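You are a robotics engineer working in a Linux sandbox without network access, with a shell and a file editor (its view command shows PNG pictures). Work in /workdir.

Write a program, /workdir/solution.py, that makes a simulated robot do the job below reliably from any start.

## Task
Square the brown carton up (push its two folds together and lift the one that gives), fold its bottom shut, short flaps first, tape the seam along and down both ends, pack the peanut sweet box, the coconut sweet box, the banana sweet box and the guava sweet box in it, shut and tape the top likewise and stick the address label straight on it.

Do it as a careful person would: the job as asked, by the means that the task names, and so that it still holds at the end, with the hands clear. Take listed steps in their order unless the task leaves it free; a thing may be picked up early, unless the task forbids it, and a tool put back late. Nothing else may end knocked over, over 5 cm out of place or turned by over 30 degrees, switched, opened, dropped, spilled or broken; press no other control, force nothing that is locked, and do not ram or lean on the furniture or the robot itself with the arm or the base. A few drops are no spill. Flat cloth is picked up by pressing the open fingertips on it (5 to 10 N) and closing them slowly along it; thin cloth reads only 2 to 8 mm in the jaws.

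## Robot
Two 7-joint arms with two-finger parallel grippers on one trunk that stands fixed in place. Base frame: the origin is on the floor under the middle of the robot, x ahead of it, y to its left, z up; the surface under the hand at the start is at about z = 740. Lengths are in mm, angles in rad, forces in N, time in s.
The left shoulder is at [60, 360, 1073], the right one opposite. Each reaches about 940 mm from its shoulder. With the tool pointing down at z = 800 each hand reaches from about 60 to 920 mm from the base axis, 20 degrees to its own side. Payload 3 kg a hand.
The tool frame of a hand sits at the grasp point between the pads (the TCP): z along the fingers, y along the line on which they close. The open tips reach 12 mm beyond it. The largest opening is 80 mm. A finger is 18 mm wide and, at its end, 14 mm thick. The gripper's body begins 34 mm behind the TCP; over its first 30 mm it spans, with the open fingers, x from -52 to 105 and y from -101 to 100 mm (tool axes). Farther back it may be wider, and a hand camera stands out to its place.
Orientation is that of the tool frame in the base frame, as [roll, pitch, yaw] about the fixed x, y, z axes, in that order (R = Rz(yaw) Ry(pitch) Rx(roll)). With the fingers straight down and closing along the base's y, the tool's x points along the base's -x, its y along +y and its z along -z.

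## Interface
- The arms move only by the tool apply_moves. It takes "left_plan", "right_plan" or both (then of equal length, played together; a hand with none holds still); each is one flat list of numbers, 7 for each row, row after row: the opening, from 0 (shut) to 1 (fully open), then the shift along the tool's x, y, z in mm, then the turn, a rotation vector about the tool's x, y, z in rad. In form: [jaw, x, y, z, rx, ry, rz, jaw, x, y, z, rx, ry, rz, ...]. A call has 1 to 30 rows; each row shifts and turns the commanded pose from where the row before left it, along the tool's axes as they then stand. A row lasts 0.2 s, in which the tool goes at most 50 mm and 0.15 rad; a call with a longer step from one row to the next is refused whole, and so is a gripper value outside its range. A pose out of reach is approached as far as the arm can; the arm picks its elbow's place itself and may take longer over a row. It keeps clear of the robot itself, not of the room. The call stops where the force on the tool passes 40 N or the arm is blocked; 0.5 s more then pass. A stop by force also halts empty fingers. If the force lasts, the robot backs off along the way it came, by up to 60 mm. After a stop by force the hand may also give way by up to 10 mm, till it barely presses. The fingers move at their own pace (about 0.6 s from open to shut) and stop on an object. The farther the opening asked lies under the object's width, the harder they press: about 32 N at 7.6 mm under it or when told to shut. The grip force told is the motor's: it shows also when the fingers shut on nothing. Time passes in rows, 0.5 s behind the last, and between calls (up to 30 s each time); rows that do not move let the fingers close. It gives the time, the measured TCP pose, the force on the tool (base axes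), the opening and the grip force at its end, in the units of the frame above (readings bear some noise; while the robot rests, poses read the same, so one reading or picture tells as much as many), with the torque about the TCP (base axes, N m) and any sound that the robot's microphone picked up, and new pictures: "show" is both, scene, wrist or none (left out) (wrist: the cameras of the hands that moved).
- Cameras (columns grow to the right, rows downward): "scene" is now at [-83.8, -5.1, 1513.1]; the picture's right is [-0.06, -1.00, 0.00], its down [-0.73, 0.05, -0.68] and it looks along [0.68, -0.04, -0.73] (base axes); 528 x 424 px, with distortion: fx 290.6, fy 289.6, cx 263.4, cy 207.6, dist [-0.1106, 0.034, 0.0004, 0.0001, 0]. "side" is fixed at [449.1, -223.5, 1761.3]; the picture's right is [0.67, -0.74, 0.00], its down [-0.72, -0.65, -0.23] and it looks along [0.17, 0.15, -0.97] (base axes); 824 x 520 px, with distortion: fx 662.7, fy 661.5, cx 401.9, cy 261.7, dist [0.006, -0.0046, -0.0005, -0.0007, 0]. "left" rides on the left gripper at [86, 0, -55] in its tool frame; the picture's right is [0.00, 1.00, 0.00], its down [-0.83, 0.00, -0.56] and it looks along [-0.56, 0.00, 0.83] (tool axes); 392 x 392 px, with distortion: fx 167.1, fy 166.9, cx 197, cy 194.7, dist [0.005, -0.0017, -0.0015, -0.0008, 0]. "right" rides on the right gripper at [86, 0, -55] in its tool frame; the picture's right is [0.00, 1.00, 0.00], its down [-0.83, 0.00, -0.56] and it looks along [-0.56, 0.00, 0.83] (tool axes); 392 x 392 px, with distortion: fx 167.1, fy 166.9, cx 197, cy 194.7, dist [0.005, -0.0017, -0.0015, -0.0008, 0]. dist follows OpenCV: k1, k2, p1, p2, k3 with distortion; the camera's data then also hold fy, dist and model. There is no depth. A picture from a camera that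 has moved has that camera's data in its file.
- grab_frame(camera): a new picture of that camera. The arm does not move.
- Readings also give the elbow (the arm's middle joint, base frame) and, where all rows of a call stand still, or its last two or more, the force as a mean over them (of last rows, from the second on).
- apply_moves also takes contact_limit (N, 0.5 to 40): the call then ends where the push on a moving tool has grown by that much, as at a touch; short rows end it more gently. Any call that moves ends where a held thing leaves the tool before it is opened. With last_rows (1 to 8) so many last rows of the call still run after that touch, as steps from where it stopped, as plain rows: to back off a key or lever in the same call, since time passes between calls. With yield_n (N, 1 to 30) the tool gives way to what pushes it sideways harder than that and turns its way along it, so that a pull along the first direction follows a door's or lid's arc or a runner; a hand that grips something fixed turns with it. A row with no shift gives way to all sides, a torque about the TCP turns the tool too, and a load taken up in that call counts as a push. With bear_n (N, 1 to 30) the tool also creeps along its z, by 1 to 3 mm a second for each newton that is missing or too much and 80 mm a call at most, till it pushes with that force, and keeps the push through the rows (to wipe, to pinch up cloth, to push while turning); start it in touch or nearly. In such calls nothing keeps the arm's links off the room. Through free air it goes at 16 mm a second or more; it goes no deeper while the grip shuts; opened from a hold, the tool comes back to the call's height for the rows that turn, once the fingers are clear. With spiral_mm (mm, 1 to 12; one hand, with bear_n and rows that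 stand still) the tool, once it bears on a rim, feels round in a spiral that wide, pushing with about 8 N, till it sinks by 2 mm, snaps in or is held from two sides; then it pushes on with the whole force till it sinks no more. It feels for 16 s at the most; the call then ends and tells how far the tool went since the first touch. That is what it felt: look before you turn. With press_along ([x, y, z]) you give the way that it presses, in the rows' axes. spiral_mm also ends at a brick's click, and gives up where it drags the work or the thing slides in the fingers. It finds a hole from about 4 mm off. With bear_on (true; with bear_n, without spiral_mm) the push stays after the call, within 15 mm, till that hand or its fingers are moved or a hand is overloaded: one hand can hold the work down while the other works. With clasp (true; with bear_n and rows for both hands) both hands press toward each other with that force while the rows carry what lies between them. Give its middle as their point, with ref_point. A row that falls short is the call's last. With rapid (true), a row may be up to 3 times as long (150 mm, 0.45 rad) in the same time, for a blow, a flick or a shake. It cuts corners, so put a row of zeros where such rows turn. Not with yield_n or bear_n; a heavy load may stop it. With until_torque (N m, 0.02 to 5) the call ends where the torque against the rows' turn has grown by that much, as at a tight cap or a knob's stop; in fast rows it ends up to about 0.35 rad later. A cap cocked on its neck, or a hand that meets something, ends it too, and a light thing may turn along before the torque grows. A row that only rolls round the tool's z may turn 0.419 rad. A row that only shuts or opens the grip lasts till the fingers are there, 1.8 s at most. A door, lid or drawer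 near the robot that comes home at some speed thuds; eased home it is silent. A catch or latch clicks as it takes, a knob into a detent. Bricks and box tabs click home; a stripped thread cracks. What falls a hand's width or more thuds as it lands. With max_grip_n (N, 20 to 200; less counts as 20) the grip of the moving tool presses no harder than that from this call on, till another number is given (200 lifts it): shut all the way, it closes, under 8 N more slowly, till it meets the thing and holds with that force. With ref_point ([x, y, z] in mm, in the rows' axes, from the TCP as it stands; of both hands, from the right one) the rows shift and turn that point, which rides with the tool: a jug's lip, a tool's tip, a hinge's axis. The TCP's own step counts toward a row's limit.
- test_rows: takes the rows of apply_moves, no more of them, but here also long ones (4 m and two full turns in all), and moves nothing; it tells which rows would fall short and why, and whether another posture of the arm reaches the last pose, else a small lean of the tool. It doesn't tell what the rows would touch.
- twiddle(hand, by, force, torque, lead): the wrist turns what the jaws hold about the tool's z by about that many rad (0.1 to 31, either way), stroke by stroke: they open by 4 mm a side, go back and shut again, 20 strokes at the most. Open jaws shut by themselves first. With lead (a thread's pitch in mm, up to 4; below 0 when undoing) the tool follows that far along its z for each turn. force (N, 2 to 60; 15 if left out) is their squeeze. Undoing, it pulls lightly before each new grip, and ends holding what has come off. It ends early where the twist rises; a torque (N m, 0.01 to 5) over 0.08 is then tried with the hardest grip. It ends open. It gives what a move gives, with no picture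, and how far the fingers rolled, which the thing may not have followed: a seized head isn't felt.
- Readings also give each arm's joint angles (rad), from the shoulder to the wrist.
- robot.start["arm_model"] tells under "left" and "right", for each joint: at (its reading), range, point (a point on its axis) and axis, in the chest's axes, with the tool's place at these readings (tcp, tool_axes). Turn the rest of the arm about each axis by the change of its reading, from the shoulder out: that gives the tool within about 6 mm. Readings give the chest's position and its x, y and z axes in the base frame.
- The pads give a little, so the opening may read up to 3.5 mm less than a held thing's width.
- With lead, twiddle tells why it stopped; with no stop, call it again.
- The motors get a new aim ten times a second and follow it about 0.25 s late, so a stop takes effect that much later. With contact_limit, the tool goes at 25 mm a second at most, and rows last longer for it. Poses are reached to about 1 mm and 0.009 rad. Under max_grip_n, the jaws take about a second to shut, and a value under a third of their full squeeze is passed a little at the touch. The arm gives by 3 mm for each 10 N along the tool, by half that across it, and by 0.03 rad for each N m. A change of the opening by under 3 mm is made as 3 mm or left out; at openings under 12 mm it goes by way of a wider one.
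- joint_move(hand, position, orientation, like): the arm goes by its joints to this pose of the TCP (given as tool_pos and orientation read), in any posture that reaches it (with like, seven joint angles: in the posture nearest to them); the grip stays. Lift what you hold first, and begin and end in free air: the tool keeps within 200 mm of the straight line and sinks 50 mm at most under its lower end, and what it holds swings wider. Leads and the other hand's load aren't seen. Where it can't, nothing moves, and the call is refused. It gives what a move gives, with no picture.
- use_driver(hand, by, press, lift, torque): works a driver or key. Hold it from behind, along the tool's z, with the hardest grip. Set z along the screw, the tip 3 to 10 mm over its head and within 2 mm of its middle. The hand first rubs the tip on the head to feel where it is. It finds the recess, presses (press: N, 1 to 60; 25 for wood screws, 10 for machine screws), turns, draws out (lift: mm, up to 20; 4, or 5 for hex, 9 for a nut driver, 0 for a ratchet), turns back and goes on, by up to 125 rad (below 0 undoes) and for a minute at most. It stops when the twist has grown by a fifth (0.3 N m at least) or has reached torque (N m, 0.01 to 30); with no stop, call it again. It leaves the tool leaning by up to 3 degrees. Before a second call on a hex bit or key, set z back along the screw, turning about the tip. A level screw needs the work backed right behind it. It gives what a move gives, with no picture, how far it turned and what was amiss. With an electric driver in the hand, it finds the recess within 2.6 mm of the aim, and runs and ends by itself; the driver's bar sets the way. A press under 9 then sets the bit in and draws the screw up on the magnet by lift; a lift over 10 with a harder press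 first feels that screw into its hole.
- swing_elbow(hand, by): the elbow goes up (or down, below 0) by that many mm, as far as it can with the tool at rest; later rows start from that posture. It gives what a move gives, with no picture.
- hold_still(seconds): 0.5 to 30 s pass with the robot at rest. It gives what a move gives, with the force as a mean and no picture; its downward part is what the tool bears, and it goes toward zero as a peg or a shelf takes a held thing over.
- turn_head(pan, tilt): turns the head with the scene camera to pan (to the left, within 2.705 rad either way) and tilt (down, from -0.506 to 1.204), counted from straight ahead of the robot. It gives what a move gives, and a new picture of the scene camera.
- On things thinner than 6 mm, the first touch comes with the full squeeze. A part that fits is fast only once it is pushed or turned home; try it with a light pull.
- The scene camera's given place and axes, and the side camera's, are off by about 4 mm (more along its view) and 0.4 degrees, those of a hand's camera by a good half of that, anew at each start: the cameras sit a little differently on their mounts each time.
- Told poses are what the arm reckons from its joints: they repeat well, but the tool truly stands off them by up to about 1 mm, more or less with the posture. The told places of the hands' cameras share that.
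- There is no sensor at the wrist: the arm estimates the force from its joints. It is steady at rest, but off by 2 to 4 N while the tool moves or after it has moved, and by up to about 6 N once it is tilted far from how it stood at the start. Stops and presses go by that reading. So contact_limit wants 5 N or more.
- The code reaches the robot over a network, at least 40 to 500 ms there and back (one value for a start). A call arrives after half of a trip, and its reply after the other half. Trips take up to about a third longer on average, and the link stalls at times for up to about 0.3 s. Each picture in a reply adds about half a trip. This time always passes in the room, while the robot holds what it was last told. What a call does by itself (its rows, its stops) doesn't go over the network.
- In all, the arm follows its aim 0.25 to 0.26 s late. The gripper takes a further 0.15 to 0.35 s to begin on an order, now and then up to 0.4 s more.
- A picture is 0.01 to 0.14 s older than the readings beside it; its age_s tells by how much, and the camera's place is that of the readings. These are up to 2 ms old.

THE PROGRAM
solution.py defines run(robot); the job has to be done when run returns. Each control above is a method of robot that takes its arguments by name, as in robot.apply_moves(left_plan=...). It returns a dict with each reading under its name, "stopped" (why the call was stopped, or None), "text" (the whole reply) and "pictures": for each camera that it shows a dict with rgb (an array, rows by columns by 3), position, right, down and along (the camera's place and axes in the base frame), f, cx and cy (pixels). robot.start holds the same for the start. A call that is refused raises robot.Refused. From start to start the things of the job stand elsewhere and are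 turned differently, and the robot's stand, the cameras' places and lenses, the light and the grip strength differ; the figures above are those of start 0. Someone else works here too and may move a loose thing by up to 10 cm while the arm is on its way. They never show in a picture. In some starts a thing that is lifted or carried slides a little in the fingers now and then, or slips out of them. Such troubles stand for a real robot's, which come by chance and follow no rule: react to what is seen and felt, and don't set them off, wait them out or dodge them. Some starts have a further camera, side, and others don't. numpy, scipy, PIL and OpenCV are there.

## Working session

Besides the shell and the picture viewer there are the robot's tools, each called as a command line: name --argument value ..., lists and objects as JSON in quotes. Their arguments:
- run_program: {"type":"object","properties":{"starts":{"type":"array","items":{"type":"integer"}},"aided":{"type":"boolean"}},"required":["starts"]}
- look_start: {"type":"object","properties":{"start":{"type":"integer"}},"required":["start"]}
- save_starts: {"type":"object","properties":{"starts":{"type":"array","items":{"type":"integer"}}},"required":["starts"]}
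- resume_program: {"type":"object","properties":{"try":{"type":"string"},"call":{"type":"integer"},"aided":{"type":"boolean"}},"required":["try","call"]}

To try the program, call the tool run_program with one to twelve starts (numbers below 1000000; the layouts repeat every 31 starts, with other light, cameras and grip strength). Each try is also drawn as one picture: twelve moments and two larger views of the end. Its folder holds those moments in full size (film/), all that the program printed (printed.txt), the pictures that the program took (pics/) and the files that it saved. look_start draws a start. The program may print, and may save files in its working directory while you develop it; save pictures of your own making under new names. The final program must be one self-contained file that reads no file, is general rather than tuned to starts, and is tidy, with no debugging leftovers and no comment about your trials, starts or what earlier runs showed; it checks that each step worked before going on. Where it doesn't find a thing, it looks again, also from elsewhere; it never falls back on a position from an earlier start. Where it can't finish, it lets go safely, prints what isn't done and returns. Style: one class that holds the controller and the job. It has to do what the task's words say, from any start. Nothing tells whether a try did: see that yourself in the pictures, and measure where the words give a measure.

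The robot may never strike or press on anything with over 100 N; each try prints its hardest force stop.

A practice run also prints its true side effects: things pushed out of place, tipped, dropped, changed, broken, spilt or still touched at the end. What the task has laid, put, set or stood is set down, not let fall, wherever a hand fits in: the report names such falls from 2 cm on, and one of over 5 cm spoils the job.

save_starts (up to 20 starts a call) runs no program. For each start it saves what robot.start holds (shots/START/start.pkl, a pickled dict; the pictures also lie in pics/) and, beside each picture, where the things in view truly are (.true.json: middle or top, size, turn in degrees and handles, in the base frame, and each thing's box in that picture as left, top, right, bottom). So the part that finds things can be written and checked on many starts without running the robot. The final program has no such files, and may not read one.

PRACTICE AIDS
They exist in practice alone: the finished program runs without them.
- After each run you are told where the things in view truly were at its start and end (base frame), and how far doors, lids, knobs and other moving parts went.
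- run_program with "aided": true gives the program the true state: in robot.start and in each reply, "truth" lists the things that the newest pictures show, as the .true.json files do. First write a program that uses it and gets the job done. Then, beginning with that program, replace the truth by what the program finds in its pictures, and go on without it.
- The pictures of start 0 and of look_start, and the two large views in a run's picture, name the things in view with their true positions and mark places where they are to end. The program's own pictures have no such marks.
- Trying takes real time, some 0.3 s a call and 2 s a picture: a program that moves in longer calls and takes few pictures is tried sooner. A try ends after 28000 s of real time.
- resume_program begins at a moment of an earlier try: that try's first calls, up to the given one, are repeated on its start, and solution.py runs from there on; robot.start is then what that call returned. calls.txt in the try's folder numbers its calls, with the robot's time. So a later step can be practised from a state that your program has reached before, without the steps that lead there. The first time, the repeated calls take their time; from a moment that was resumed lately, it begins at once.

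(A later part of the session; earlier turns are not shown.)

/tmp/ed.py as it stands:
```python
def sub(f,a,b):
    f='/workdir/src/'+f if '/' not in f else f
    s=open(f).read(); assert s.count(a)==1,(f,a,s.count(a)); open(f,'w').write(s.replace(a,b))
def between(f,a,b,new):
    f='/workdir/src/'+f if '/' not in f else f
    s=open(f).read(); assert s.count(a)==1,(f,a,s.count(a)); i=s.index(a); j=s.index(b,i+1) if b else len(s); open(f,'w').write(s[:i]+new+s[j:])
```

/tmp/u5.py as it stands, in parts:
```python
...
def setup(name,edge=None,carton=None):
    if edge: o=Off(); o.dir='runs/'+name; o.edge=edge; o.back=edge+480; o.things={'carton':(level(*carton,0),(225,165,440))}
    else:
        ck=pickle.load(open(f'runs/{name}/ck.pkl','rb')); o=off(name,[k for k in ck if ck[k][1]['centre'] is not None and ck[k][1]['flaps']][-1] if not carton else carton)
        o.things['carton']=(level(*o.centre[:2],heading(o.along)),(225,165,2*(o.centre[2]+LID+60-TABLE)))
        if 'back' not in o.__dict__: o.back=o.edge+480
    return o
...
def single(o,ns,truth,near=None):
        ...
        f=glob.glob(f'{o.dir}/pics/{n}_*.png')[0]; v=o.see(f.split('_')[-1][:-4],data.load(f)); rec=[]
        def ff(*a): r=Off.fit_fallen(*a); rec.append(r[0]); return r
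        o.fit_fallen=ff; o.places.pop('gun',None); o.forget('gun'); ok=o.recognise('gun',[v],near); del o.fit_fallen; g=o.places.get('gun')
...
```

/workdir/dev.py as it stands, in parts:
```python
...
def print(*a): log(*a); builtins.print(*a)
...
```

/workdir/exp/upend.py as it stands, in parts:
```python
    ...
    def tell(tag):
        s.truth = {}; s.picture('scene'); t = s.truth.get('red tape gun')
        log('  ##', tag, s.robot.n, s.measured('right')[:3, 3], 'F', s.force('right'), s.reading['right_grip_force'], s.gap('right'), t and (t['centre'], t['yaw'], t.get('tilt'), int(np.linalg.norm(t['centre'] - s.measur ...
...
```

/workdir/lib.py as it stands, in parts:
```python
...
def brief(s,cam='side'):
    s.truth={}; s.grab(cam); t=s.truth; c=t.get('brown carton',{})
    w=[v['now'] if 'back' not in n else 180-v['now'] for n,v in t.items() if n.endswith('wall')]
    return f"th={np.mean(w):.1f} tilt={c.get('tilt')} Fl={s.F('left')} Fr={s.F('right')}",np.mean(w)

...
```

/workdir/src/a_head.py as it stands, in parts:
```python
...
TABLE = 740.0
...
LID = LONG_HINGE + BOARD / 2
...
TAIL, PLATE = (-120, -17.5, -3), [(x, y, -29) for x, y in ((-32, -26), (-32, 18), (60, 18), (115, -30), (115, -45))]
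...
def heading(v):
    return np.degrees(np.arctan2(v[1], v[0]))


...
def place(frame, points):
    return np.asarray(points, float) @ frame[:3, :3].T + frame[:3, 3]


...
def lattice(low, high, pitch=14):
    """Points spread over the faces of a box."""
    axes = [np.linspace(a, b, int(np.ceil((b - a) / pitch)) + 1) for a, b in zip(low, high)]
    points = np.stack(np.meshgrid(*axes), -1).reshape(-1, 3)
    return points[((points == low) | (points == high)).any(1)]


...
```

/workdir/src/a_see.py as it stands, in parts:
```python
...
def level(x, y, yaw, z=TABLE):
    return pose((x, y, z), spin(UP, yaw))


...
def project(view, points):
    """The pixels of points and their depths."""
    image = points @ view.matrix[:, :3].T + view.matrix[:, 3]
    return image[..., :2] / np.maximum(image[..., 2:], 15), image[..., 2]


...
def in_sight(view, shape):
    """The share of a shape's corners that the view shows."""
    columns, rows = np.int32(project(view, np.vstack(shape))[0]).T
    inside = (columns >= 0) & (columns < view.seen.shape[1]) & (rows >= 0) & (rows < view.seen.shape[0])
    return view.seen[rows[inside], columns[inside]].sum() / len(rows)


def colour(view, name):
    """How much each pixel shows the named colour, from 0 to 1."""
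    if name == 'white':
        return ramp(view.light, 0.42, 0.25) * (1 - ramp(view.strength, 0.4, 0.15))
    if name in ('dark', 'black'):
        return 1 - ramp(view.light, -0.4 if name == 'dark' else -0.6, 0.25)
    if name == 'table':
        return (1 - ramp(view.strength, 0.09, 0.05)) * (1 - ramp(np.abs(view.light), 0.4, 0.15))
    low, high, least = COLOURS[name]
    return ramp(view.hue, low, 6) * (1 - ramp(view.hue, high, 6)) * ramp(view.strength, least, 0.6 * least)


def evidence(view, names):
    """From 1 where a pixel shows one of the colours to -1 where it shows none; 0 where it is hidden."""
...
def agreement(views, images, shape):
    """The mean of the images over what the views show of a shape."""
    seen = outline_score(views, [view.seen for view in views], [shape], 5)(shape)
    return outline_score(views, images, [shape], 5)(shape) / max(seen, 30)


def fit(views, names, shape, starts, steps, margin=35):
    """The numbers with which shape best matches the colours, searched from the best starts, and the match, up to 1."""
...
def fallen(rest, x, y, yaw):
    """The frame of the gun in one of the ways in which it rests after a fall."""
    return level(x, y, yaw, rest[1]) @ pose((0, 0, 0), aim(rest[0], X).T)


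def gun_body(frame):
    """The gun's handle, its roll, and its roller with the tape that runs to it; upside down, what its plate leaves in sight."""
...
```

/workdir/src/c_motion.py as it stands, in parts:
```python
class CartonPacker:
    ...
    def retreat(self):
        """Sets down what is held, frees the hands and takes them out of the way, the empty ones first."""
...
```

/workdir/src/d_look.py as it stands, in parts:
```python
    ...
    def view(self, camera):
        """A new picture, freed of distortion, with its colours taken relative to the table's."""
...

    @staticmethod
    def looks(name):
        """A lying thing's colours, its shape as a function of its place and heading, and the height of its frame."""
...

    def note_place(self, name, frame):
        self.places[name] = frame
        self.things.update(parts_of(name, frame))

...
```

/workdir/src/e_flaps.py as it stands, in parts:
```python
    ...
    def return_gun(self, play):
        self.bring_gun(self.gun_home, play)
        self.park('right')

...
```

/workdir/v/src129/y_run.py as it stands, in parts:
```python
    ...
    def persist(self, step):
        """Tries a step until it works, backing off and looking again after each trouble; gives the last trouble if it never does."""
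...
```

View /tmp/m.png

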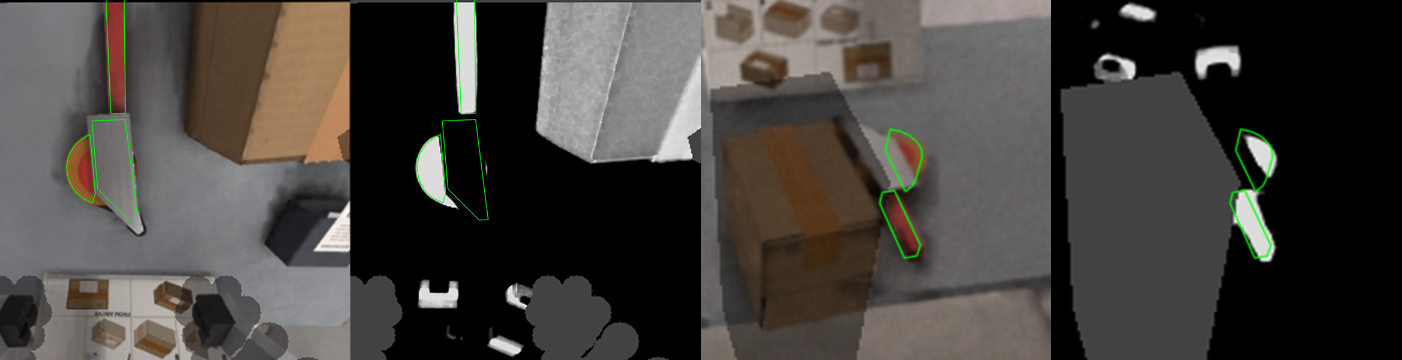

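```bash
cd /workdir && cat > /tmp/e6.py <<'E'
exec(open('/tmp/ed.py').read())
between('src/d_look.py','''    @staticmethod
    def fit_fallen(''','    def note_place(','''    def fit_fallen(self, views, rest, starts):
        """How well the gun, resting in this way, matches the views, and its frame. Its plate shows no colour and hides what is behind it."""
        carton = place(level(*self.centre[:2], heading(self.along)), lattice((-115, -85, 0), (115, 85, self.centre[2] + LID + 20 - TABLE), 40))
        colours, views = ['handle', 'tape'], [without(view, carton) for view in views]
        frame = fallen(rest, *fit(views, colours, lambda *numbers: gun_body(fallen(rest, *numbers)), starts, (8, 8, 8))[0])
        body, plate = gun_body(frame), place(frame, PLATE)
        sight = max(min(in_sight(view, body), 0.2 + in_sight(view, [plate])) for view in views)
        facing = [(view.position - plate[0]) @ frame[:3, 2] < -30 for view in views]
        tinted = agreement(views, [(evidence(view, colours) + view.seen) * faces for view, faces in zip(views, facing)], [plate])
        views = [without(view, plate) if faces else view for view, faces in zip(views, facing)]
        return (agreement(views, [evidence(view, colours) for view in views], body) - tinted) * min(1, 0.2 + sight), frame

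''')
sub('src/a_see.py','''def colour(view, name):
''','''def without(view, points):
    """The view less what the hull of these points hides."""
    (pixels, depths), seen = project(view, points), view.seen.copy()
    if (depths > 30).any():
        cv2.fillConvexPoly(seen, cv2.convexHull(np.int32(pixels[depths > 30])), 0)
    return SimpleNamespace(**{**vars(view), 'seen': seen})


def colour(view, name):
''')
E
python3 /tmp/e6.py; sed -i 's/def ff(\*a): r=Off.fit_fallen(\*a)/def ff(*a): r=Off.fit_fallen(o,*a)/; s/o.back=edge+480; o.things=/o.back=edge+480; o.centre=vec(*carton,866); o.along=X; o.things=/' /tmp/u5.py
timeout 300 python3 /tmp/u5.py a > /tmp/ua.txt 2>&1 & timeout 300 python3 /tmp/u5.py b > /tmp/ub.txt 2>&1; wait; cat /tmp/ua.txt /tmp/ub.txt | sed 's/array//; s/, dtype=int32//; s/truth //; s/_right/r/; s/_scene/s/; s/[][(),]//g; s/  */ /g' | cut -c1-110 | paste - -
```

```text
133_start359 771 774 0 0.30 592 -368 -8 0.66 588 -370 -9 -0.81 606 -367 1	 764s 0 -0.10 0.88 -0.57 571 -368 -11 -0.9 0.0
 768r 0 0.91 0.85 0.14 597 -369 -9 1.0 0.0	 792r up 0.23 0.21 0.36 None
 796s up 0.19 0.20 0.26 None	 798s up 0.19 0.23 0.16 None
 800s up 0.17 0.20 0.27 None	 391r ? -0.48 0.79 -1.01 933 -245 -167 -0.9 0.0
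 395r ? -0.86 0.61 0.09 891 -247 167 -0.9 0.0	129_start409 398 401 ? -0.03 954 -271 161 0.64 904 -247 168 0.13 920 -276 -172
 421r up -0.17 -0.48 0.93 741 -468 166 0.0 -1.0	 424s up 0.10 0.31 0.94 750 -475 168 0.0 -1.0
 426s up 0.12 0.33 0.95 752 -476 168 0.0 -1.0	 428s up 0.07 0.30 0.94 751 -474 167 0.0 -1.0
 884r up -0.01 0.02 0.96 743 -472 167 0.0 -1.0	 919r up -0.23 -0.43 0.79 742 -467 166 0.0 -1.0
 925r up -0.01 -0.02 0.80 743 -469 166 0.0 -1.0	 931r up 0.03 0.30 0.96 743 -471 168 0.0 -1.0
 938r up 0.24 -0.70 0.96 747 -473 168 0.0 -1.0	 880r up -0.10 -0.10 0.99 404 -396 99 0.0 -1.0
 883s up -0.47 -0.27 -0.11 None	 885s up -0.45 -0.28 -0.28 None
 887s up -0.15 -0.27 0.02 None	 1210r up -0.09 -0.10 0.99 403 -396 100 0.0 -1.0
 1259r up -0.05 -0.07 0.76 406 -400 98 0.0 -1.0	 1265r up 0.06 0.05 0.49 430 -455 -76 0.0 -1.0
 486r 1 0.30 0.62 -0.70 642 -371 177 -0.9 0.0	 489r 1 -0.03 0.34 -0.57 None
 492s 1 0.15 0.66 0.48 628 -377 176 -0.9 0.0	 494s 1 0.15 0.64 0.44 631 -381 176 -0.9 0.0
 496s 1 0.15 0.67 0.44 625 -374 176 -0.9 0.0	 525r 1 0.50 0.75 0.44 639 -374 179 -0.9 0.0
 528r 1 0.96 0.97 0.49 639 -373 178 -0.9 0.0	127_start359 531 534 1 0.07 628 -375 178 0.70 640 -374 177 -1.04 597 -372 -174
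 656s up -0.46 0.20 0.92 843 -505 154 0.0 -1.0	 658s up -0.49 0.20 0.93 850 -510 154 0.0 -1.0
 660s up -0.17 0.19 0.90 836 -504 153 0.0 -1.0	 688r up -0.12 -0.14 0.65 857 -520 150 0.0 -1.0
 694r up -0.51 -0.46 0.80 856 -523 149 0.0 -1.0	 701r up -0.12 0.15 0.95 859 -531 150 0.0 -1.0
 707r up 0.07 0.29 0.95 855 -536 150 0.0 -1.0	 561r 1 0.95 0.97 0.57 642 -362 -176 -0.9 0.0
128_start359 565 568 1 0.10 634 -365 -177 0.75 644 -363 -177 -1.08 629 -367 -166	 761r 0 0.00 0.00 0.00 None
 764r 0 0.94 0.81 0.42 632 -496 -28 1.0 0.0	 767r 0 0.94 0.58 0.03 632 -497 -28 1.0 0.0
122_start360 770 773 0 0.90 632 -497 -28 -0.11 632 -498 -28 -0.37 644 -490 -11	108_start114 600 603 0 0.91 615 -463 22 0.50 616 -465 22 0.16 611 -446 42
 372r flat 0.23 0.34 0.38 None	 375s flat 0.00 0.00 0.00 None
 377s flat 0.00 0.00 0.00 None	 379s flat 0.00 0.00 -0.00 None
```

```bash
cd /workdir; ls; ls src v; wc -l src/*.py; cat mk
```

```text
__pycache__
aid.py
data.py
dev.py
dry.py
exp
kin.py
last.sh
lay.py
layouts.pkl
laytab.py
lib.py
m4.py
m5.py
mk
mk.sh
mock.py
mont.py
off.py
pic.py
pics
rep.sh
runs
shots
sim.py
simall.sh
solution.py
src
src_old
start0
t1.py
v
vis.py
src:
a_head.py
a_see.py
c_motion.py
d_look.py
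d_square.py
e_flaps.py
f_late.py
g_pack.py
h_label.py
y_run.py
z_tail.py

v:
a.png
b.png
c_gun.png
c_label.png
e_0.png
e_1.png
e_2.png
e_3.png
e_4.png
e_5.png
e_6.png
e_7.png
final_115.py
final_129.py
lay0.png
lay1.png
m.png
m2.png
src129
  232 src/a_head.py
  164 src/a_see.py
  197 src/c_motion.py
  271 src/d_look.py
  263 src/d_square.py
  389 src/e_flaps.py
   46 src/f_late.py
  127 src/g_pack.py
   90 src/h_label.py
   40 src/y_run.py
    4 src/z_tail.py
 1823 total
#!/usr/bin/env python3
"""mk exp.py [runprefix checkpoint]  -> solution.py (dev build);  mk final -> tidy build"""
import sys, glob, pickle, base64, py_compile
src = ''.join(open(f).read() for f in sorted(glob.glob('src/*.py')))
if sys.argv[1] != 'final':
    src += open('dev.py').read() + open('aid.py').read() + open(sys.argv[1]).read()
    import os; src += '\nFROM, UNTIL = %r, %r\n' % (os.environ.get('FROM') or (sys.argv[3] if len(sys.argv) > 3 else None), os.environ.get('UNTIL'))
    src += 'CKNAME = %r\n' % (sys.argv[3] if len(sys.argv) > 3 else '')
    if len(sys.argv) > 2:
        d = glob.glob('runs/%s*' % sys.argv[2])[0]; ck = pickle.load(open(d + '/ck.pkl', 'rb'))
        n, st = ck[sys.argv[3]]
        if len(sys.argv) > 4: n = int(sys.argv[4])
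        print('try', d[5:], 'call', n, [l for l in open(d + '/calls.txt') if l.split() and l.split()[0] == str(n)])
        src += '\nCK = %r\n' % base64.b64encode(pickle.dumps((n, st)))
open('solution.py', 'w').write(src); py_compile.compile('solution.py', doraise=True)
```

```bash
cd /workdir; diff -ru v/src129 src | head -500
```

```text
diff -ru v/src129/a_head.py src/a_head.py
--- v/src129/a_head.py	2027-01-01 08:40:00.940494638 +0000
+++ src/a_head.py	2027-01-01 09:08:25.052604943 +0000
@@ -33,9 +33,11 @@
 # The tape gun in its own frame: the roller's middle and radius, and where the handle is taken.
 ROLLER, ROLLER_RADIUS, GUN_GRIP = np.array([141.4, -49.6, 0.0]), 12.3, (-40, -17.5, 7)
 GUN_HEIGHT, HUB, HANDLE = TABLE + 29, (35.5, 11, 27), ((127, 20, 26), (-87.5, -17, 0))
+TAIL, PLATE = (-120, -17.5, -3), [(x, y, -29) for x, y in ((-32, -26), (-32, 18), (60, 18), (115, -30), (115, -45))]
 
-# The gun may come to rest on an edge, on its tail and its roller or its roll: what then points up in its frame, and that frame's height.
+# The gun may come to rest on one of its edges or upside down: what then points up in its frame, and that frame's height.
 GUN_ON_EDGE = (((0.115, 0.993, 0), TABLE + 45), ((0.37, -0.93, 0), TABLE + 49.5))
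+GUN_UPTURNED = ((0.08, 0, -1), TABLE + 27)
 
 PUT_BACK = 'put the tape gun back'
 
diff -ru v/src129/a_see.py src/a_see.py
--- v/src129/a_see.py	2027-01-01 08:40:00.940690758 +0000
+++ src/a_see.py	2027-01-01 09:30:58.309672587 +0000
@@ -36,6 +36,14 @@
     return view.seen[rows[inside], columns[inside]].sum() / len(rows)
 
 
+def without(view, points):
+    """The view less what the hull of these points hides."""
+    (pixels, depths), seen = project(view, points), view.seen.copy()
+    if (depths > 30).any():
+        cv2.fillConvexPoly(seen, cv2.convexHull(np.int32(pixels[depths > 30])), 0)
+    return SimpleNamespace(**{**vars(view), 'seen': seen})
+
+
 def colour(view, name):
     """How much each pixel shows the named colour, from 0 to 1."""
     if name == 'white':
@@ -115,15 +123,17 @@
     return [place(level(x, y, yaw, GUN_HEIGHT), part) for part in (corners(*HANDLE), hub)]
 
 
-def on_edge(rest, x, y, yaw):
-    """The frame of the gun in one of its ways to rest on an edge."""
+def fallen(rest, x, y, yaw):
+    """The frame of the gun in one of the ways in which it rests after a fall."""
     return level(x, y, yaw, rest[1]) @ pose((0, 0, 0), aim(rest[0], X).T)
 
 
 def gun_body(frame):
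-    """The gun's handle, its roll, and its roller with the tape that runs to it."""
+    """The gun's handle, its roll, and its roller with the tape that runs to it; upside down, what its plate leaves in sight."""
     rim = vec(*[(cos(angle), sin(angle), side) for angle in range(0, 360, 20) for side in (-1, 1)])
     roll = (*HUB[:2], 1) + rim * (52, 52, 25)
+    if frame[2, 2] < -0.5:
+        return [place(frame, np.minimum(corners(*HANDLE), (-40, 0, 20))), place(frame, roll[roll[:, 1] > 24])]
     return [place(frame, part) for part in (corners(*HANDLE), roll, np.vstack([ROLLER + rim * (12, 12, 24), roll[4:6]]))]
 
 
diff -ru v/src129/c_motion.py src/c_motion.py
--- v/src129/c_motion.py	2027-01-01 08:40:00.940842378 +0000
+++ src/c_motion.py	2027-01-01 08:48:38.451107510 +0000
@@ -125,9 +125,9 @@
                     self.put_down.clear()
                 raise Trouble(stopped)
 
-    def way_to(self, hand, goal, jaw=None, height=1020.0):
+    def way_to(self, hand, goal, jaw=None, height=1020.0, start=None):
         """A way up, across and down to goal on which the wrist stays within its range."""
-        start = self.target[hand]
+        start = self.target[hand] if start is None else start
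         ends = [shift(frame, max(0, height - frame[2, 3]) * UP) for frame in (start, goal)]
         ends = [shift(end, max(0, 15 - slack(hand, end)) * unit((shoulder(hand) - end[:3, 3]) * (1, 1, 0))) for end in ends]
         yaws = [wrist_yaw(hand, yaw_of(frame)) for frame in (start, goal)]
diff -ru v/src129/d_look.py src/d_look.py
--- v/src129/d_look.py	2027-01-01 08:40:00.941026018 +0000
+++ src/d_look.py	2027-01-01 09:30:58.309019717 +0000
@@ -125,7 +125,7 @@
         frame = level(x, y, wrap(yaw, 180) if name == 'label' else yaw, z)
         match *= max(in_sight(view, shape(x, y, yaw)) for view in views) > 0.7
         if astray and match < 0.75:
-            match, frame = max((match, frame), *[self.fit_on_edge(views, rest, starts) for rest in GUN_ON_EDGE], key=first)
+            match, frame = max((match, frame), *[self.fit_fallen(views, rest, starts) for rest in (*GUN_ON_EDGE, GUN_UPTURNED)], key=first)
         if match < 0.45 or (name == 'label' and x > self.back - 50):
             return False
         if name == 'flat':
@@ -133,11 +133,17 @@
         self.note_place(name, frame)
         return True
 
-    def fit_on_edge(self, views, rest, starts):
-        """How well the gun, resting on an edge, matches the views, and its frame."""
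-        found, match = fit(views, ['gun', 'tape'], lambda *numbers: gun_body(on_edge(rest, *numbers)), starts, (8, 8, 8))
-        frame = on_edge(rest, *found)
-        return match * min(1, 0.2 + max(in_sight(view, gun_body(frame)) for view in views)), frame
+    def fit_fallen(self, views, rest, starts):
+        """How well the gun, resting in this way, matches the views, and its frame. Its plate shows no colour and hides what is behind it."""
+        carton = place(level(*self.centre[:2], heading(self.along)), lattice((-115, -85, 0), (115, 85, self.centre[2] + LID + 20 - TABLE), 40))
+        colours, views = ['handle', 'tape'], [without(view, carton) for view in views]
+        frame = fallen(rest, *fit(views, colours, lambda *numbers: gun_body(fallen(rest, *numbers)), starts, (8, 8, 8))[0])
+        body, plate = gun_body(frame), place(frame, PLATE)
+        sight = max(min(in_sight(view, body), 0.2 + in_sight(view, [plate])) for view in views)
+        facing = [(view.position - plate[0]) @ frame[:3, 2] < -30 for view in views]
+        tinted = agreement(views, [(evidence(view, colours) + view.seen) * faces for view, faces in zip(views, facing)], [plate])
+        views = [without(view, plate) if faces else view for view, faces in zip(views, facing)]
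+        return (agreement(views, [evidence(view, colours) for view in views], body) - tinted) * min(1, 0.2 + sight), frame
 
     def note_place(self, name, frame):
         self.places[name] = frame
diff -ru v/src129/e_flaps.py src/e_flaps.py
--- v/src129/e_flaps.py	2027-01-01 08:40:00.941325248 +0000
+++ src/e_flaps.py	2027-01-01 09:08:25.054237854 +0000
@@ -147,7 +147,7 @@
         """
         views = [self.look_at('right', place(self.places['gun'], (0, 0, aside))) for aside in (-120, 120)]
         self.blank(views, {'carton', *SWEETS})
-        _, gun = max((self.fit_on_edge(views, rest, [numbers_of(self.places['gun'])]) for rest in GUN_ON_EDGE), key=first)
+        _, gun = max((self.fit_fallen(views, rest, [numbers_of(self.places['gun'])]) for rest in GUN_ON_EDGE), key=first)
         self.note_place('gun', gun)
         pivot = vec(*place(gun, (*HUB[:2], -29))[:2], TABLE)
 
@@ -183,6 +183,57 @@
         self.move(right=away, step=6)
         self.note_place('gun', lying if grasps else shift(gun, by))
 
+    @staticmethod
+    def tail_way(gun, turn, pitches, drag):
+        """The poses of a hand that raises the lying gun's tail until the gun hangs, while its nose moves ahead by drag."""
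+        yaw, nose = heading(gun[:3, 0]), vec(*place(gun, (153, 0, 0))[:2], TABLE)
+        ahead, way = spin(UP, yaw) @ X, []
+        for angle in range(0, 91, 15):
+            raised = shift(turn_about(gun, nose, np.cross(UP, ahead), angle), drag * angle / 90 * ahead + max(0, angle - 60) * UP)
+            way.append(pose(place(raised, TAIL), tool(yaw + turn, cos(turn) * np.interp(angle, [0, 60], pitches))))
+        return way
+
+    def upend_gun(self):
+        """Pinches the upturned gun by its tail, lets it swivel in the fingers until it hangs, and lays it down the other way round.
+
+        Where no hand fits at its tail, it is only pulled clear by its plate.
+        """
+        gun, grips = self.places['gun'], ((180, 0), (0, 0), (180, 20), (0, 15), (0, -20))
+
+        def ease(way):
+            return min(min(self.clearance(frame, 0.6, PARTS['gun'])[0], slack('right', frame)) for frame in way)
+
+        def rising(frame, turn, pitch):
+            way = self.tail_way(frame, turn, (pitch, pitch), -150)
+            return [shift(way[0], 150 * UP), shift(way[0], 60 * UP), *way]
+
+        usable = [grip for grip in grips if ease(rising(gun, *grip)) > 5]
+        if not usable:
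+            self.forget('gun')
+            return self.pull_clear('right', 'gun', place(gun, (20, 0, -29)), lambda frame: max(ease(rising(frame, *grip)) for grip in grips) - 15)
+        for yaw, back, (turn, pitch) in product((0, -40, 40, -80, 80), (0, 70, 140), usable):
+            lying = self.gun_home @ level(0, 0, yaw, 0) @ pose((-back, 0, 0))
+            up, down = rising(gun, turn, pitch), self.tail_way(lying, turn + 180, (10, 45), 40)[::-1]
+            over = [*self.way_to('right', down[0], 0, start=up[-1]), *down[1:-1], shift(down[-1], 5 * UP)]
+            if (min(self.room_for('gun', frame) for frame in (lying, lying @ pose((40, 0, 0)))) > 10 and ease(down) > 5
+                    and self.reachable(right=[*self.way_to('right', up[1], 0.6), *up[2:], *over])):
+                break
+        else:
+            raise Trouble('there is no room to turn the tape gun over')
+        self.move(right=self.way_to('right', up[1], 0.6))
+        _, seen = self.fit_fallen([self.view('right')], GUN_UPTURNED, [numbers_of(gun)])
+        if np.linalg.norm(place(seen, TAIL) - place(gun, TAIL)) > 20:
+            raise Trouble('the tape gun has been moved')
+        up = [shift(frame, place(seen, TAIL) - place(gun, TAIL)) for frame in up]
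+        self.move(right=up[1:3], step=10, spare=PARTS['gun'], contact_limit=TOUCH)
+        self.forget('gun')
+        if not 19 < self.grip('right', 0, max_grip_n=30) < 26:
+            raise Trouble('the handle of the tape gun is not between the fingers')
+        self.put_down['right'] = lambda: self.move(right=[*self.way_to('right', up[-1]), *up[-2:1:-1]], step=15, turn=4)
+        self.move(right=[*up[3:], *over], step=15, turn=4)
+        self.put_down.pop('right')
+        self.release_gun(lying)
+
     def bring_gun(self, goal, play):
         """Sees to it that the gun lies at goal, within this distance and angle, wherever it has come to rest."""
         self.things['carton'] = (level(*self.centre[:2], heading(self.along)), (225, 165, 2 * (self.centre[2] + LID + 60 - TABLE)))
@@ -191,7 +242,9 @@
                 gun = self.find('gun')
                 if np.less(offset(gun, goal), play).all():
                     return self.find_carton() if attempt else None
-                if gun[2, 2] < 0.5:
+                if gun[2, 2] < -0.5:
+                    self.upend_gun()
+                elif gun[2, 2] < 0.5:
                     self.topple_gun()
                 else:
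                     self.slide_gun(goal)
```

```bash
cd /workdir; cat exp/upend.py; sed -n 95,150p src/d_look.py; cat /tmp/u5.py
```

```text
def run(robot):
    s = boot(robot); s.forget('carton'); log('edge', s.edge, 'back', s.back)
    def tell(tag):
        s.truth = {}; s.picture('scene'); t = s.truth.get('red tape gun')
        log('  ##', tag, s.robot.n, s.measured('right')[:3, 3], 'F', s.force('right'), s.reading['right_grip_force'], s.gap('right'), t and (t['centre'], t['yaw'], t.get('tilt'), int(np.linalg.norm(t['centre'] - s.measured('right')[:3, 3]))))
    plain = Dev.move
    def move(self, left=None, right=None, **k):
        if NOW.trace and k.get('step') == 15 and k.get('turn') == 4 and isinstance(right, list) and len(right) > 12:
            for i, f in enumerate(right):
                plain(self, right=f, **k); tell(f'way{i}')
        else: plain(self, left, right, **k)
    Dev.move = move
    def flip_to(x, y, yaw):
        gun = s.find('gun'); target = fallen(GUN_UPTURNED, x, y, yaw)
        for turn, p in product((0, 180), ((10, 45), (-15, 40), (-20, 15))):
            up = s.tail_way(gun, turn, (0, 0), -150); down = s.tail_way(target, turn + 180, p, 40)[::-1]
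            over = [*s.way_to('right', down[0], 0, start=up[-1]), *down[1:-1], shift(down[-1], 5 * UP)]
            if s.reachable(right=[*s.way_to('right', shift(up[0], 60 * UP), 0.6), *up, *over]): break
        else: return log('cannot flip to', x, y, yaw)
        s.move(right=s.way_to('right', shift(up[0], 60 * UP), 0.6)); s.move(right=up[0], step=10, spare=PARTS['gun']); s.forget('gun')
        s.grip('right', 0, max_grip_n=30); s.move(right=[*up[1:], *over], step=15, turn=4); s.release_gun(target); s.park('right')
        s.forget('gun'); s.places['gun'] = gun; tell('flipped'); return True
    NOW.trace = False
    s.find_carton(); s.persist(partial(s.return_gun, (20, 10)))
    for i, goal in enumerate(GOALS):
        NOW.trace = i == 0; NOW.brief.clear(); log('GOAL', goal, s.robot.n); s.checkpoint(f'goal{i}')
        try:
            if not flip_to(*goal): continue
        except Trouble: s.retreat()
        s.checkpoint(f'up{i}')
        r = s.persist(partial(s.return_gun, (20, 10))); print(goal, r, *NOW.brief[-3:])
        if r: return
GOALS = [(680, -480, 100), (720, -500, 166)]
            heat = np.max([share(view, name) for view in views], 0)
        if near is not None:
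            heat *= np.hypot(xs[:, None] - near[0], ys - near[1]) < 140
        row, column = np.unravel_index(heat.argmax(), heat.shape)
        return vec(xs[row], ys[column])

    @staticmethod
    def looks(name):
        """A lying thing's colours, its shape as a function of its place and heading, and the height of its frame."""
        if name in SWEETS:
            z = TABLE + SWEETS[name][2] / 2
            return [name, BANDS[name]], box_shape(SWEETS[name], z), z
        return {'label': (['white'], box_shape((*LABEL, 0), TABLE + FEEDER[2]), TABLE + FEEDER[2]),
                'gun': (['gun'], gun_shape, GUN_HEIGHT), 'flat': (['card'], box_shape(FLAT, TABLE + 5), TABLE)}[name]

    def recognise(self, name, views, near=None):
        """Looks for a thing that lies on the table; notes its place and tells whether it was there."""
        colours, shape, z = self.looks(name)
        shade, rise, size, yaws = {'label': (name, 0, 100, (-30, 0, 30)), 'gun': (name, 15, 120, range(0, 360, 15)),
                                   'flat': ('card', 0, 300, range(0, 180, 15))}.get(name, (name, 10, 70, range(0, 180, 30)))
        astray = name == 'gun' and 'carton' in self.things
        if astray:
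            self.blank(views, {'carton', *SWEETS})
        spot = self.brightest(views, shade, z + rise, size, near)
        middles = [(35, 12, 0), (-45, -15, 0), (-85, -17, 0)] if name == 'gun' else [(0, 0, 0)]
        starts = [(*(spot + size / 9 * vec(*aside) - (spin(UP, yaw) @ middle)[:2]), yaw)
                  for yaw in yaws for middle in middles for aside in product((0, -1, 1), repeat=2)]
        if name in self.places:
            starts.append(numbers_of(self.places[name]))
        (x, y, yaw), match = fit(views, colours, shape, starts, (8, 8, 8))
        frame = level(x, y, wrap(yaw, 180) if name == 'label' else yaw, z)
        match *= max(in_sight(view, shape(x, y, yaw)) for view in views) > 0.7
        if astray and match < 0.75:
            match, frame = max((match, frame), *[self.fit_fallen(views, rest, starts) for rest in (*GUN_ON_EDGE, GUN_UPTURNED)], key=first)
        if match < 0.45 or (name == 'label' and x > self.back - 50):
            return False
        if name == 'flat':
            frame = max((frame, level(x, y, yaw + 180)), key=lambda turned: self.slot_depth(views, turned))
        self.note_place(name, frame)
        return True

    def fit_fallen(self, views, rest, starts):
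        """How well the gun, resting in this way, matches the views, and its frame. Its plate shows no colour and hides what is behind it."""
        carton = place(level(*self.centre[:2], heading(self.along)), lattice((-115, -85, 0), (115, 85, self.centre[2] + LID + 20 - TABLE), 40))
        colours, views = ['handle', 'tape'], [without(view, carton) for view in views]
        frame = fallen(rest, *fit(views, colours, lambda *numbers: gun_body(fallen(rest, *numbers)), starts, (8, 8, 8))[0])
        body, plate = gun_body(frame), place(frame, PLATE)
        sight = max(min(in_sight(view, body), 0.2 + in_sight(view, [plate])) for view in views)
        facing = [(view.position - plate[0]) @ frame[:3, 2] < -30 for view in views]
        tinted = agreement(views, [(evidence(view, colours) + view.seen) * faces for view, faces in zip(views, facing)], [plate])
        views = [without(view, plate) if faces else view for view, faces in zip(views, facing)]
        return (agreement(views, [evidence(view, colours) for view in views], body) - tinted) * min(1, 0.2 + sight), frame

    def note_place(self, name, frame):
        self.places[name] = frame
        self.things.update(parts_of(name, frame))
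exec(open('off.py').read())
import os,sys
def setup(name,edge=None,carton=None):
    if edge: o=Off(); o.dir='runs/'+name; o.edge=edge; o.back=edge+480; o.centre=vec(*carton,866); o.along=X; o.things={'carton':(level(*carton,0),(225,165,440))}
    else:
        ck=pickle.load(open(f'runs/{name}/ck.pkl','rb')); o=off(name,[k for k in ck if ck[k][1]['centre'] is not None and ck[k][1]['flaps']][-1] if not carton else carton)
        o.things['carton']=(level(*o.centre[:2],heading(o.along)),(225,165,2*(o.centre[2]+LID+60-TABLE)))
        if 'back' not in o.__dict__: o.back=o.edge+480
    return o
def pair(o,ns,at,truth):
    vs=[o.see('right',data.load(f'{o.dir}/pics/{n}_right.png')) for n in ns]; o.blank(vs,{'carton',*SWEETS})
    print(o.dir[-12:],ns,'truth',truth,*['%.2f%s'%(m,np.int32(numbers_of(f))) for m,f in [o.fit_fallen(vs,r,[at]) for r in (*GUN_ON_EDGE,GUN_UPTURNED)]],flush=True)
def single(o,ns,truth,near=None):
    for n in ns:
        f=glob.glob(f'{o.dir}/pics/{n}_*.png')[0]; v=o.see(f.split('_')[-1][:-4],data.load(f)); rec=[]
        def ff(*a): r=Off.fit_fallen(o,*a); rec.append(r[0]); return r
        o.fit_fallen=ff; o.places.pop('gun',None); o.forget('gun'); ok=o.recognise('gun',[v],near); del o.fit_fallen; g=o.places.get('gun')
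        print('  ',os.path.basename(f)[:-4],'truth',truth,' '.join('%.2f'%r for r in rec),(np.int32(numbers_of(g)),np.round(g[2,1:3],1).tolist()) if ok else None,flush=True)
if sys.argv[1]=='a':
    o=setup('133_start359',carton='goal0'); pair(o,[771,774],(600,-370,-9),0); single(o,[764,768],0,(590,-370)); single(o,[792,796,798,800],'up',(704,-349))
    o=setup('129_start409',517,(627,-118)); single(o,[391,395],'?',(800,-400)); pair(o,[398,401],numbers_of(o.places['gun']),'?'); single(o,[421,424,426,428,884,919,925,931,938],'up',(742,-470))
    o=setup('129_start427',290,(550,-131)); single(o,[880,883,885,887,1210,1259,1265],'up',(405,-402))
else:
    o=setup('127_start359',carton='drope'); single(o,[486,489,492,494,496,525,528],1,(640,-374)); pair(o,[531,534],(639,-373,179),1); single(o,[656,658,660,688,694,701,707],'up',(850,-510))
    o=setup('128_start359'); single(o,[561],1,(640,-374)); pair(o,[565,568],(642,-363,-177),1)
    o=setup('122_start360'); single(o,[761,764,767],0,(633,-496)); pair(o,[770,773],(632,-498,-27),0)
    o=setup('108_start114'); pair(o,[600,603],(615,-464,23),0)
    o=setup('111_start206',carton='tape'); single(o,[372,375,377,379],'flat',(760,-330))
```

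```bash
cd /workdir; sed -n 60,389p src/e_flaps.py | cut -c1-200 | sed -n 1,90p; sed -n 236,300p src/e_flaps.py
```

```text
        holder = pose(self.centre - 44 * across + (SHORT_HINGE - 2) * UP, tool(heading(across)))
        self.move(right=[(shift(holder, 150 * UP), 1.0), shift(holder, 70 * UP)])
        self.move(right=holder, step=8)
        fold('left', 22)
        self.move(right=shift(holder, 140 * UP))
        fold('right', 42)
        self.move(**{h: [push(h, angle) for angle in (60, 70, 80, 92)] for h in HANDS}, step=5)
        self.wait(8)
        self.move(**{h: [push(h, 70), push(h, 50), push(h, 35), shift(push(h, 35), 80 * UP)] for h in HANDS}, step=15)
        self.check_carton([53, 53, 90, 90])

    def hold_seam(self):
        """The left hand presses both long flaps shut near the robot's end of the seam."""
        hold = touching(tool(heading(self.along), 10), self.centre - 65 * self.along + LID * UP, UP, 80)
        self.move(left=[(shift(hold, 130 * UP), 1.0), shift(hold, 70 * UP)])
        rest = self.force('left')[2]
        self.move(left=shift(hold, 8 * UP), step=8)
        self.grip('left', 0.3)
        self.move(left=shift(hold, -7 * UP), step=3)
        if self.force('left')[2] - rest < 4:
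            raise Trouble('the flaps are not under the fingers')

    # ---------------------------------------------------------------- the tape gun

    def grip_gun(self, in_gun):
        grasp = self.places['gun'] @ in_gun
        self.move(right=self.way_to('right', shift(grasp, 45 * UP), 0.6))
        self.confirm('gun', 'right')
        self.move(right=grasp, step=10, spare=PARTS['gun'], contact_limit=TOUCH)
        self.confirm('gun', 'right', play=15)
        self.forget('gun')
        if not 19 < self.grip('right', 0, max_grip_n=200) < 26:
            raise Trouble('the handle of the tape gun is not between the fingers')

    def release_gun(self, gun):
        self.grip('right', 0.6)
        self.nudge('right', 60 * UP)
        self.note_place('gun', gun)

    def gun_room(self, frames, ends):
        """How far the gun stays from the other things on its way; it may come as near to each as it lies in the frames ends."""
        passing, resting = (sweep(some, outline_of('gun', 40)) for some in (frames, ends))
        return min(box_distance(passing, *box) + max(0, 6 - box_distance(resting, *box))
                   for name, box in self.things.items() if name not in PARTS['gun'])

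    def slide_gun(self, goal):
        """Slides the lying gun toward goal by its handle; where no hand fits there, first pulls it clear by its roll."""
        gun = self.places['gun']
        grips = [pose((x, *GUN_GRIP[1:]), tool(yaw, pitch)) for x in (GUN_GRIP[0], -110) for yaw, pitch in ((0, 0), (0, 15), (180, 0))]

        def hand_room(frames, grip):
            return self.room(sweep(frames, place(grip, self.hand_points[::4])), PARTS['gun'])

        def room(frames, grip):
            return min(hand_room(frames, grip), self.gun_room(frames, [gun, goal]))

        def grasp_room(frame, grip):
            return min(hand_room([frame, shift(frame, 80 * UP), shift(frame, 160 * UP)], grip), slack('right', frame @ grip) + 30)

        usable = [grip for grip in grips if grasp_room(gun, grip) > 5]
        for grip in usable:
            way = self.sliding_way(gun, goal, partial(room, grip=grip))
            if room(way, grip) > 3 and self.reachable(right=self.way_to('right', gun @ grip) + [frame @ grip for frame in way[1:]]):
                self.grip_gun(grip)
                self.move(right=[frame @ grip for frame in way[1:]], step=10, turn=4)
                return self.release_gun(goal)

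        def better(frame):
            nearer = offset(gun, goal)[0] - offset(frame, goal)[0] - 15 if usable else np.inf
            return min(nearer, max(grasp_room(frame, grip) for grip in grips) - 20)

        self.pull_clear('right', 'gun', place(gun, HUB), better)

    @staticmethod
    def edge_grasps(gun):
        """The poses in which a hand can pinch the gun that rests on an edge: by its roll, or by its roller if that is uppermost."""
        roll, yaw = place(gun, (*HUB[:2], 0)), heading(gun[:3, 0])
        over_roll = [pose((*roll[:2], TABLE + 98), tool(yaw + turn)) for turn in (0, 180)]
        if gun[2, 1] > 0:
            return [turn_about(frame, roll, gun[:3, 2], pitch) for pitch in (0, 20, -20, 40, -40) for frame in over_roll]
        return over_roll[:1] + [pose(place(gun, ROLLER), tool(yaw + turn, pitch)) for pitch in (0, 20) for turn in (0, 180)]

    def topple_gun(self):
        """Pinches the gun that rests on an edge, slides it to where there is room and tips it onto its plate.

        Where no hand fits over its roll, it is only slid clear by its tail.
        """
        views = [self.look_at('right', place(self.places['gun'], (0, 0, aside))) for aside in (-120, 120)]
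        self.blank(views, {'carton', *SWEETS})

    def bring_gun(self, goal, play):
        """Sees to it that the gun lies at goal, within this distance and angle, wherever it has come to rest."""
        self.things['carton'] = (level(*self.centre[:2], heading(self.along)), (225, 165, 2 * (self.centre[2] + LID + 60 - TABLE)))
        try:
            for attempt in range(8):
                gun = self.find('gun')
                if np.less(offset(gun, goal), play).all():
                    return self.find_carton() if attempt else None
                if gun[2, 2] < -0.5:
                    self.upend_gun()
                elif gun[2, 2] < 0.5:
                    self.topple_gun()
                else:
                    self.slide_gun(goal)
            raise Trouble('the tape gun does not slide')
        finally:
            self.forget('carton')

    def fetch_gun(self):
        """Makes sure that the gun lies about at its place, and near enough to be taken."""
        self.in_gun = pose(GUN_GRIP, tool(0, np.interp(self.centre[0], [535, 565], [-20, -10])))
        self.bring_gun(self.gun_home, (120, 40))
        gun = self.places['gun']
        missing = 25 - slack('right', gun @ self.in_gun)
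        if missing > 0:
            self.bring_gun(shift(gun, (1.2 * missing + 12) * unit((shoulder('right') - gun[:3, 3]) * (1, 1, 0))), (8, 10))
        self.park('right')

    def return_gun(self, play):
        self.bring_gun(self.gun_home, play)
        self.park('right')

    def gun_way(self):
        """Stands the gun up beside the carton. Its nose stays on the table, or it would droop in the fingers."""
        upright = gun_frame(vec(max(600, self.edge + 50), min(self.centre[1] - 230, -470), 0), -UP, -X)
        rim = ROLLER + vec(*[(ROLLER_RADIUS * cos(a), ROLLER_RADIUS * sin(a), z) for a in range(0, 360, 15) for z in (-29, 27)])
        gun, way = self.places['gun'], []
        for part in np.linspace(0, 1, 10):
            orientation = gun[:3, :3] @ cv2.Rodrigues(part * turn_between(gun, upright))[0]
            roller = (1 - part) * place(gun, ROLLER) + part * place(upright, ROLLER)
            frame = pose(roller - orientation @ ROLLER, orientation)
            rise = TABLE + np.interp(part, [0, 0.1, 0.7, 1], [0, 0.5, 1.5, 8]) - place(frame, rim)[:, 2].min()
            way.append(shift(frame, rise * UP) @ self.in_gun)
        return way

    def take_gun(self):
        """Stands the gun up, sets its roller on the table to learn how far it stands out of the fingers, and lifts it."""
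        self.grip_gun(self.in_gun)
        way = self.gun_way()
        self.put_down['right'] = self.put_gun_down
        self.move(right=way[1:], step=20, turn=4)
        self.in_gun = shift(self.in_gun, (way[-1][2, 3] - 8 - self.press('right', 7, 24)) * X)
        self.nudge('right', 48 * UP)
        if self.gun_has_slid():
            raise Trouble('the tape gun has slid in the fingers')

    def gun_has_slid(self):
        """Looks at the handle between the fingers; if it has slid or turned there, notes how it is held now."""
        view, hand, handle = self.view('right'), self.measured('right'), lattice(*corners(*HANDLE)[[0, -1]], 6)

        def held(out, droop, twist):
            return pose(self.in_gun[:3, 3] + out * UP, spin(Y, droop) @ spin(UP, twist) @ self.in_gun[:3, :3])

        def shape(*change):
```

```bash
cd /workdir; python3 - <<'E'
exec(open('/tmp/ed.py').read())
sub('exp/upend.py',"NOW.trace = i == 0; ","")
sub('exp/upend.py',"        r = s.persist(partial(s.return_gun, (20, 10))); print(goal, r, *NOW.brief[-3:])\n        if r: return\n",
"        try: s.return_gun((20, 10)); tell('back')\n        except Trouble as e: log('TROUBLE', e); s.retreat(); tell('failed'); return\n")
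sub('exp/upend.py',"GOALS = [(680, -480, 100), (720, -500, 166)]","GOALS = [(720, -500, 166)]")
sub('src/d_look.py',"[(35, 12, 0), (-45, -15, 0), (-85, -17, 0)] if name == 'gun'","[(35, 12, 0), (-45, -15, 0), (-85, -17, 0), (-90, 17, 0)] if name == 'gun'")
E
grep -n "def fit" -A22 src/a_see.py; ./mk exp/upend.py 127_start359 dropa
```

```text
99:def fit(views, names, shape, starts, steps, margin=35):
100-    """The numbers with which shape best matches the colours, searched from the best starts, and the match, up to 1."""
101-    starts, steps, images = np.array(starts, float), np.array(steps, float), [evidence(view, names) for view in views]
102-    score = outline_score(views, images, [shape(*start) for start in starts], margin)
103-
104-    def improve(numbers, scale):
105-        simplex = np.vstack([numbers / steps, numbers / steps + scale * np.eye(len(steps))])
106-        options = {'initial_simplex': simplex, 'xatol': 0.03 * scale, 'fatol': np.inf, 'maxfev': 70 * len(steps)}
107-        found = minimize(lambda scaled: -score(shape(*scaled * steps)), simplex[0], method='Nelder-Mead', options=options)
108-        return found.x * steps, -found.fun
109-
110-    starts = sorted(starts, key=lambda start: -score(shape(*start)))[:3]
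111-    best = max((improve(start, 1) for start in starts), key=lambda found: found[1])[0]
112-    best = improve(improve(best, -0.6)[0], 0.3)[0]
113-    return best, agreement(views, images, shape(*best))
114-
115-
116-def box_shape(size, z):
117-    return lambda x, y, yaw: [place(level(x, y, yaw, z), corners(size))]
118-
119-
120-def gun_shape(x, y, yaw):
121-    """The red parts of the lying tape gun: its handle and the hub of its roll."""
try 127_start359 call 590 ['590 1022.6 s apply_moves\n']
```

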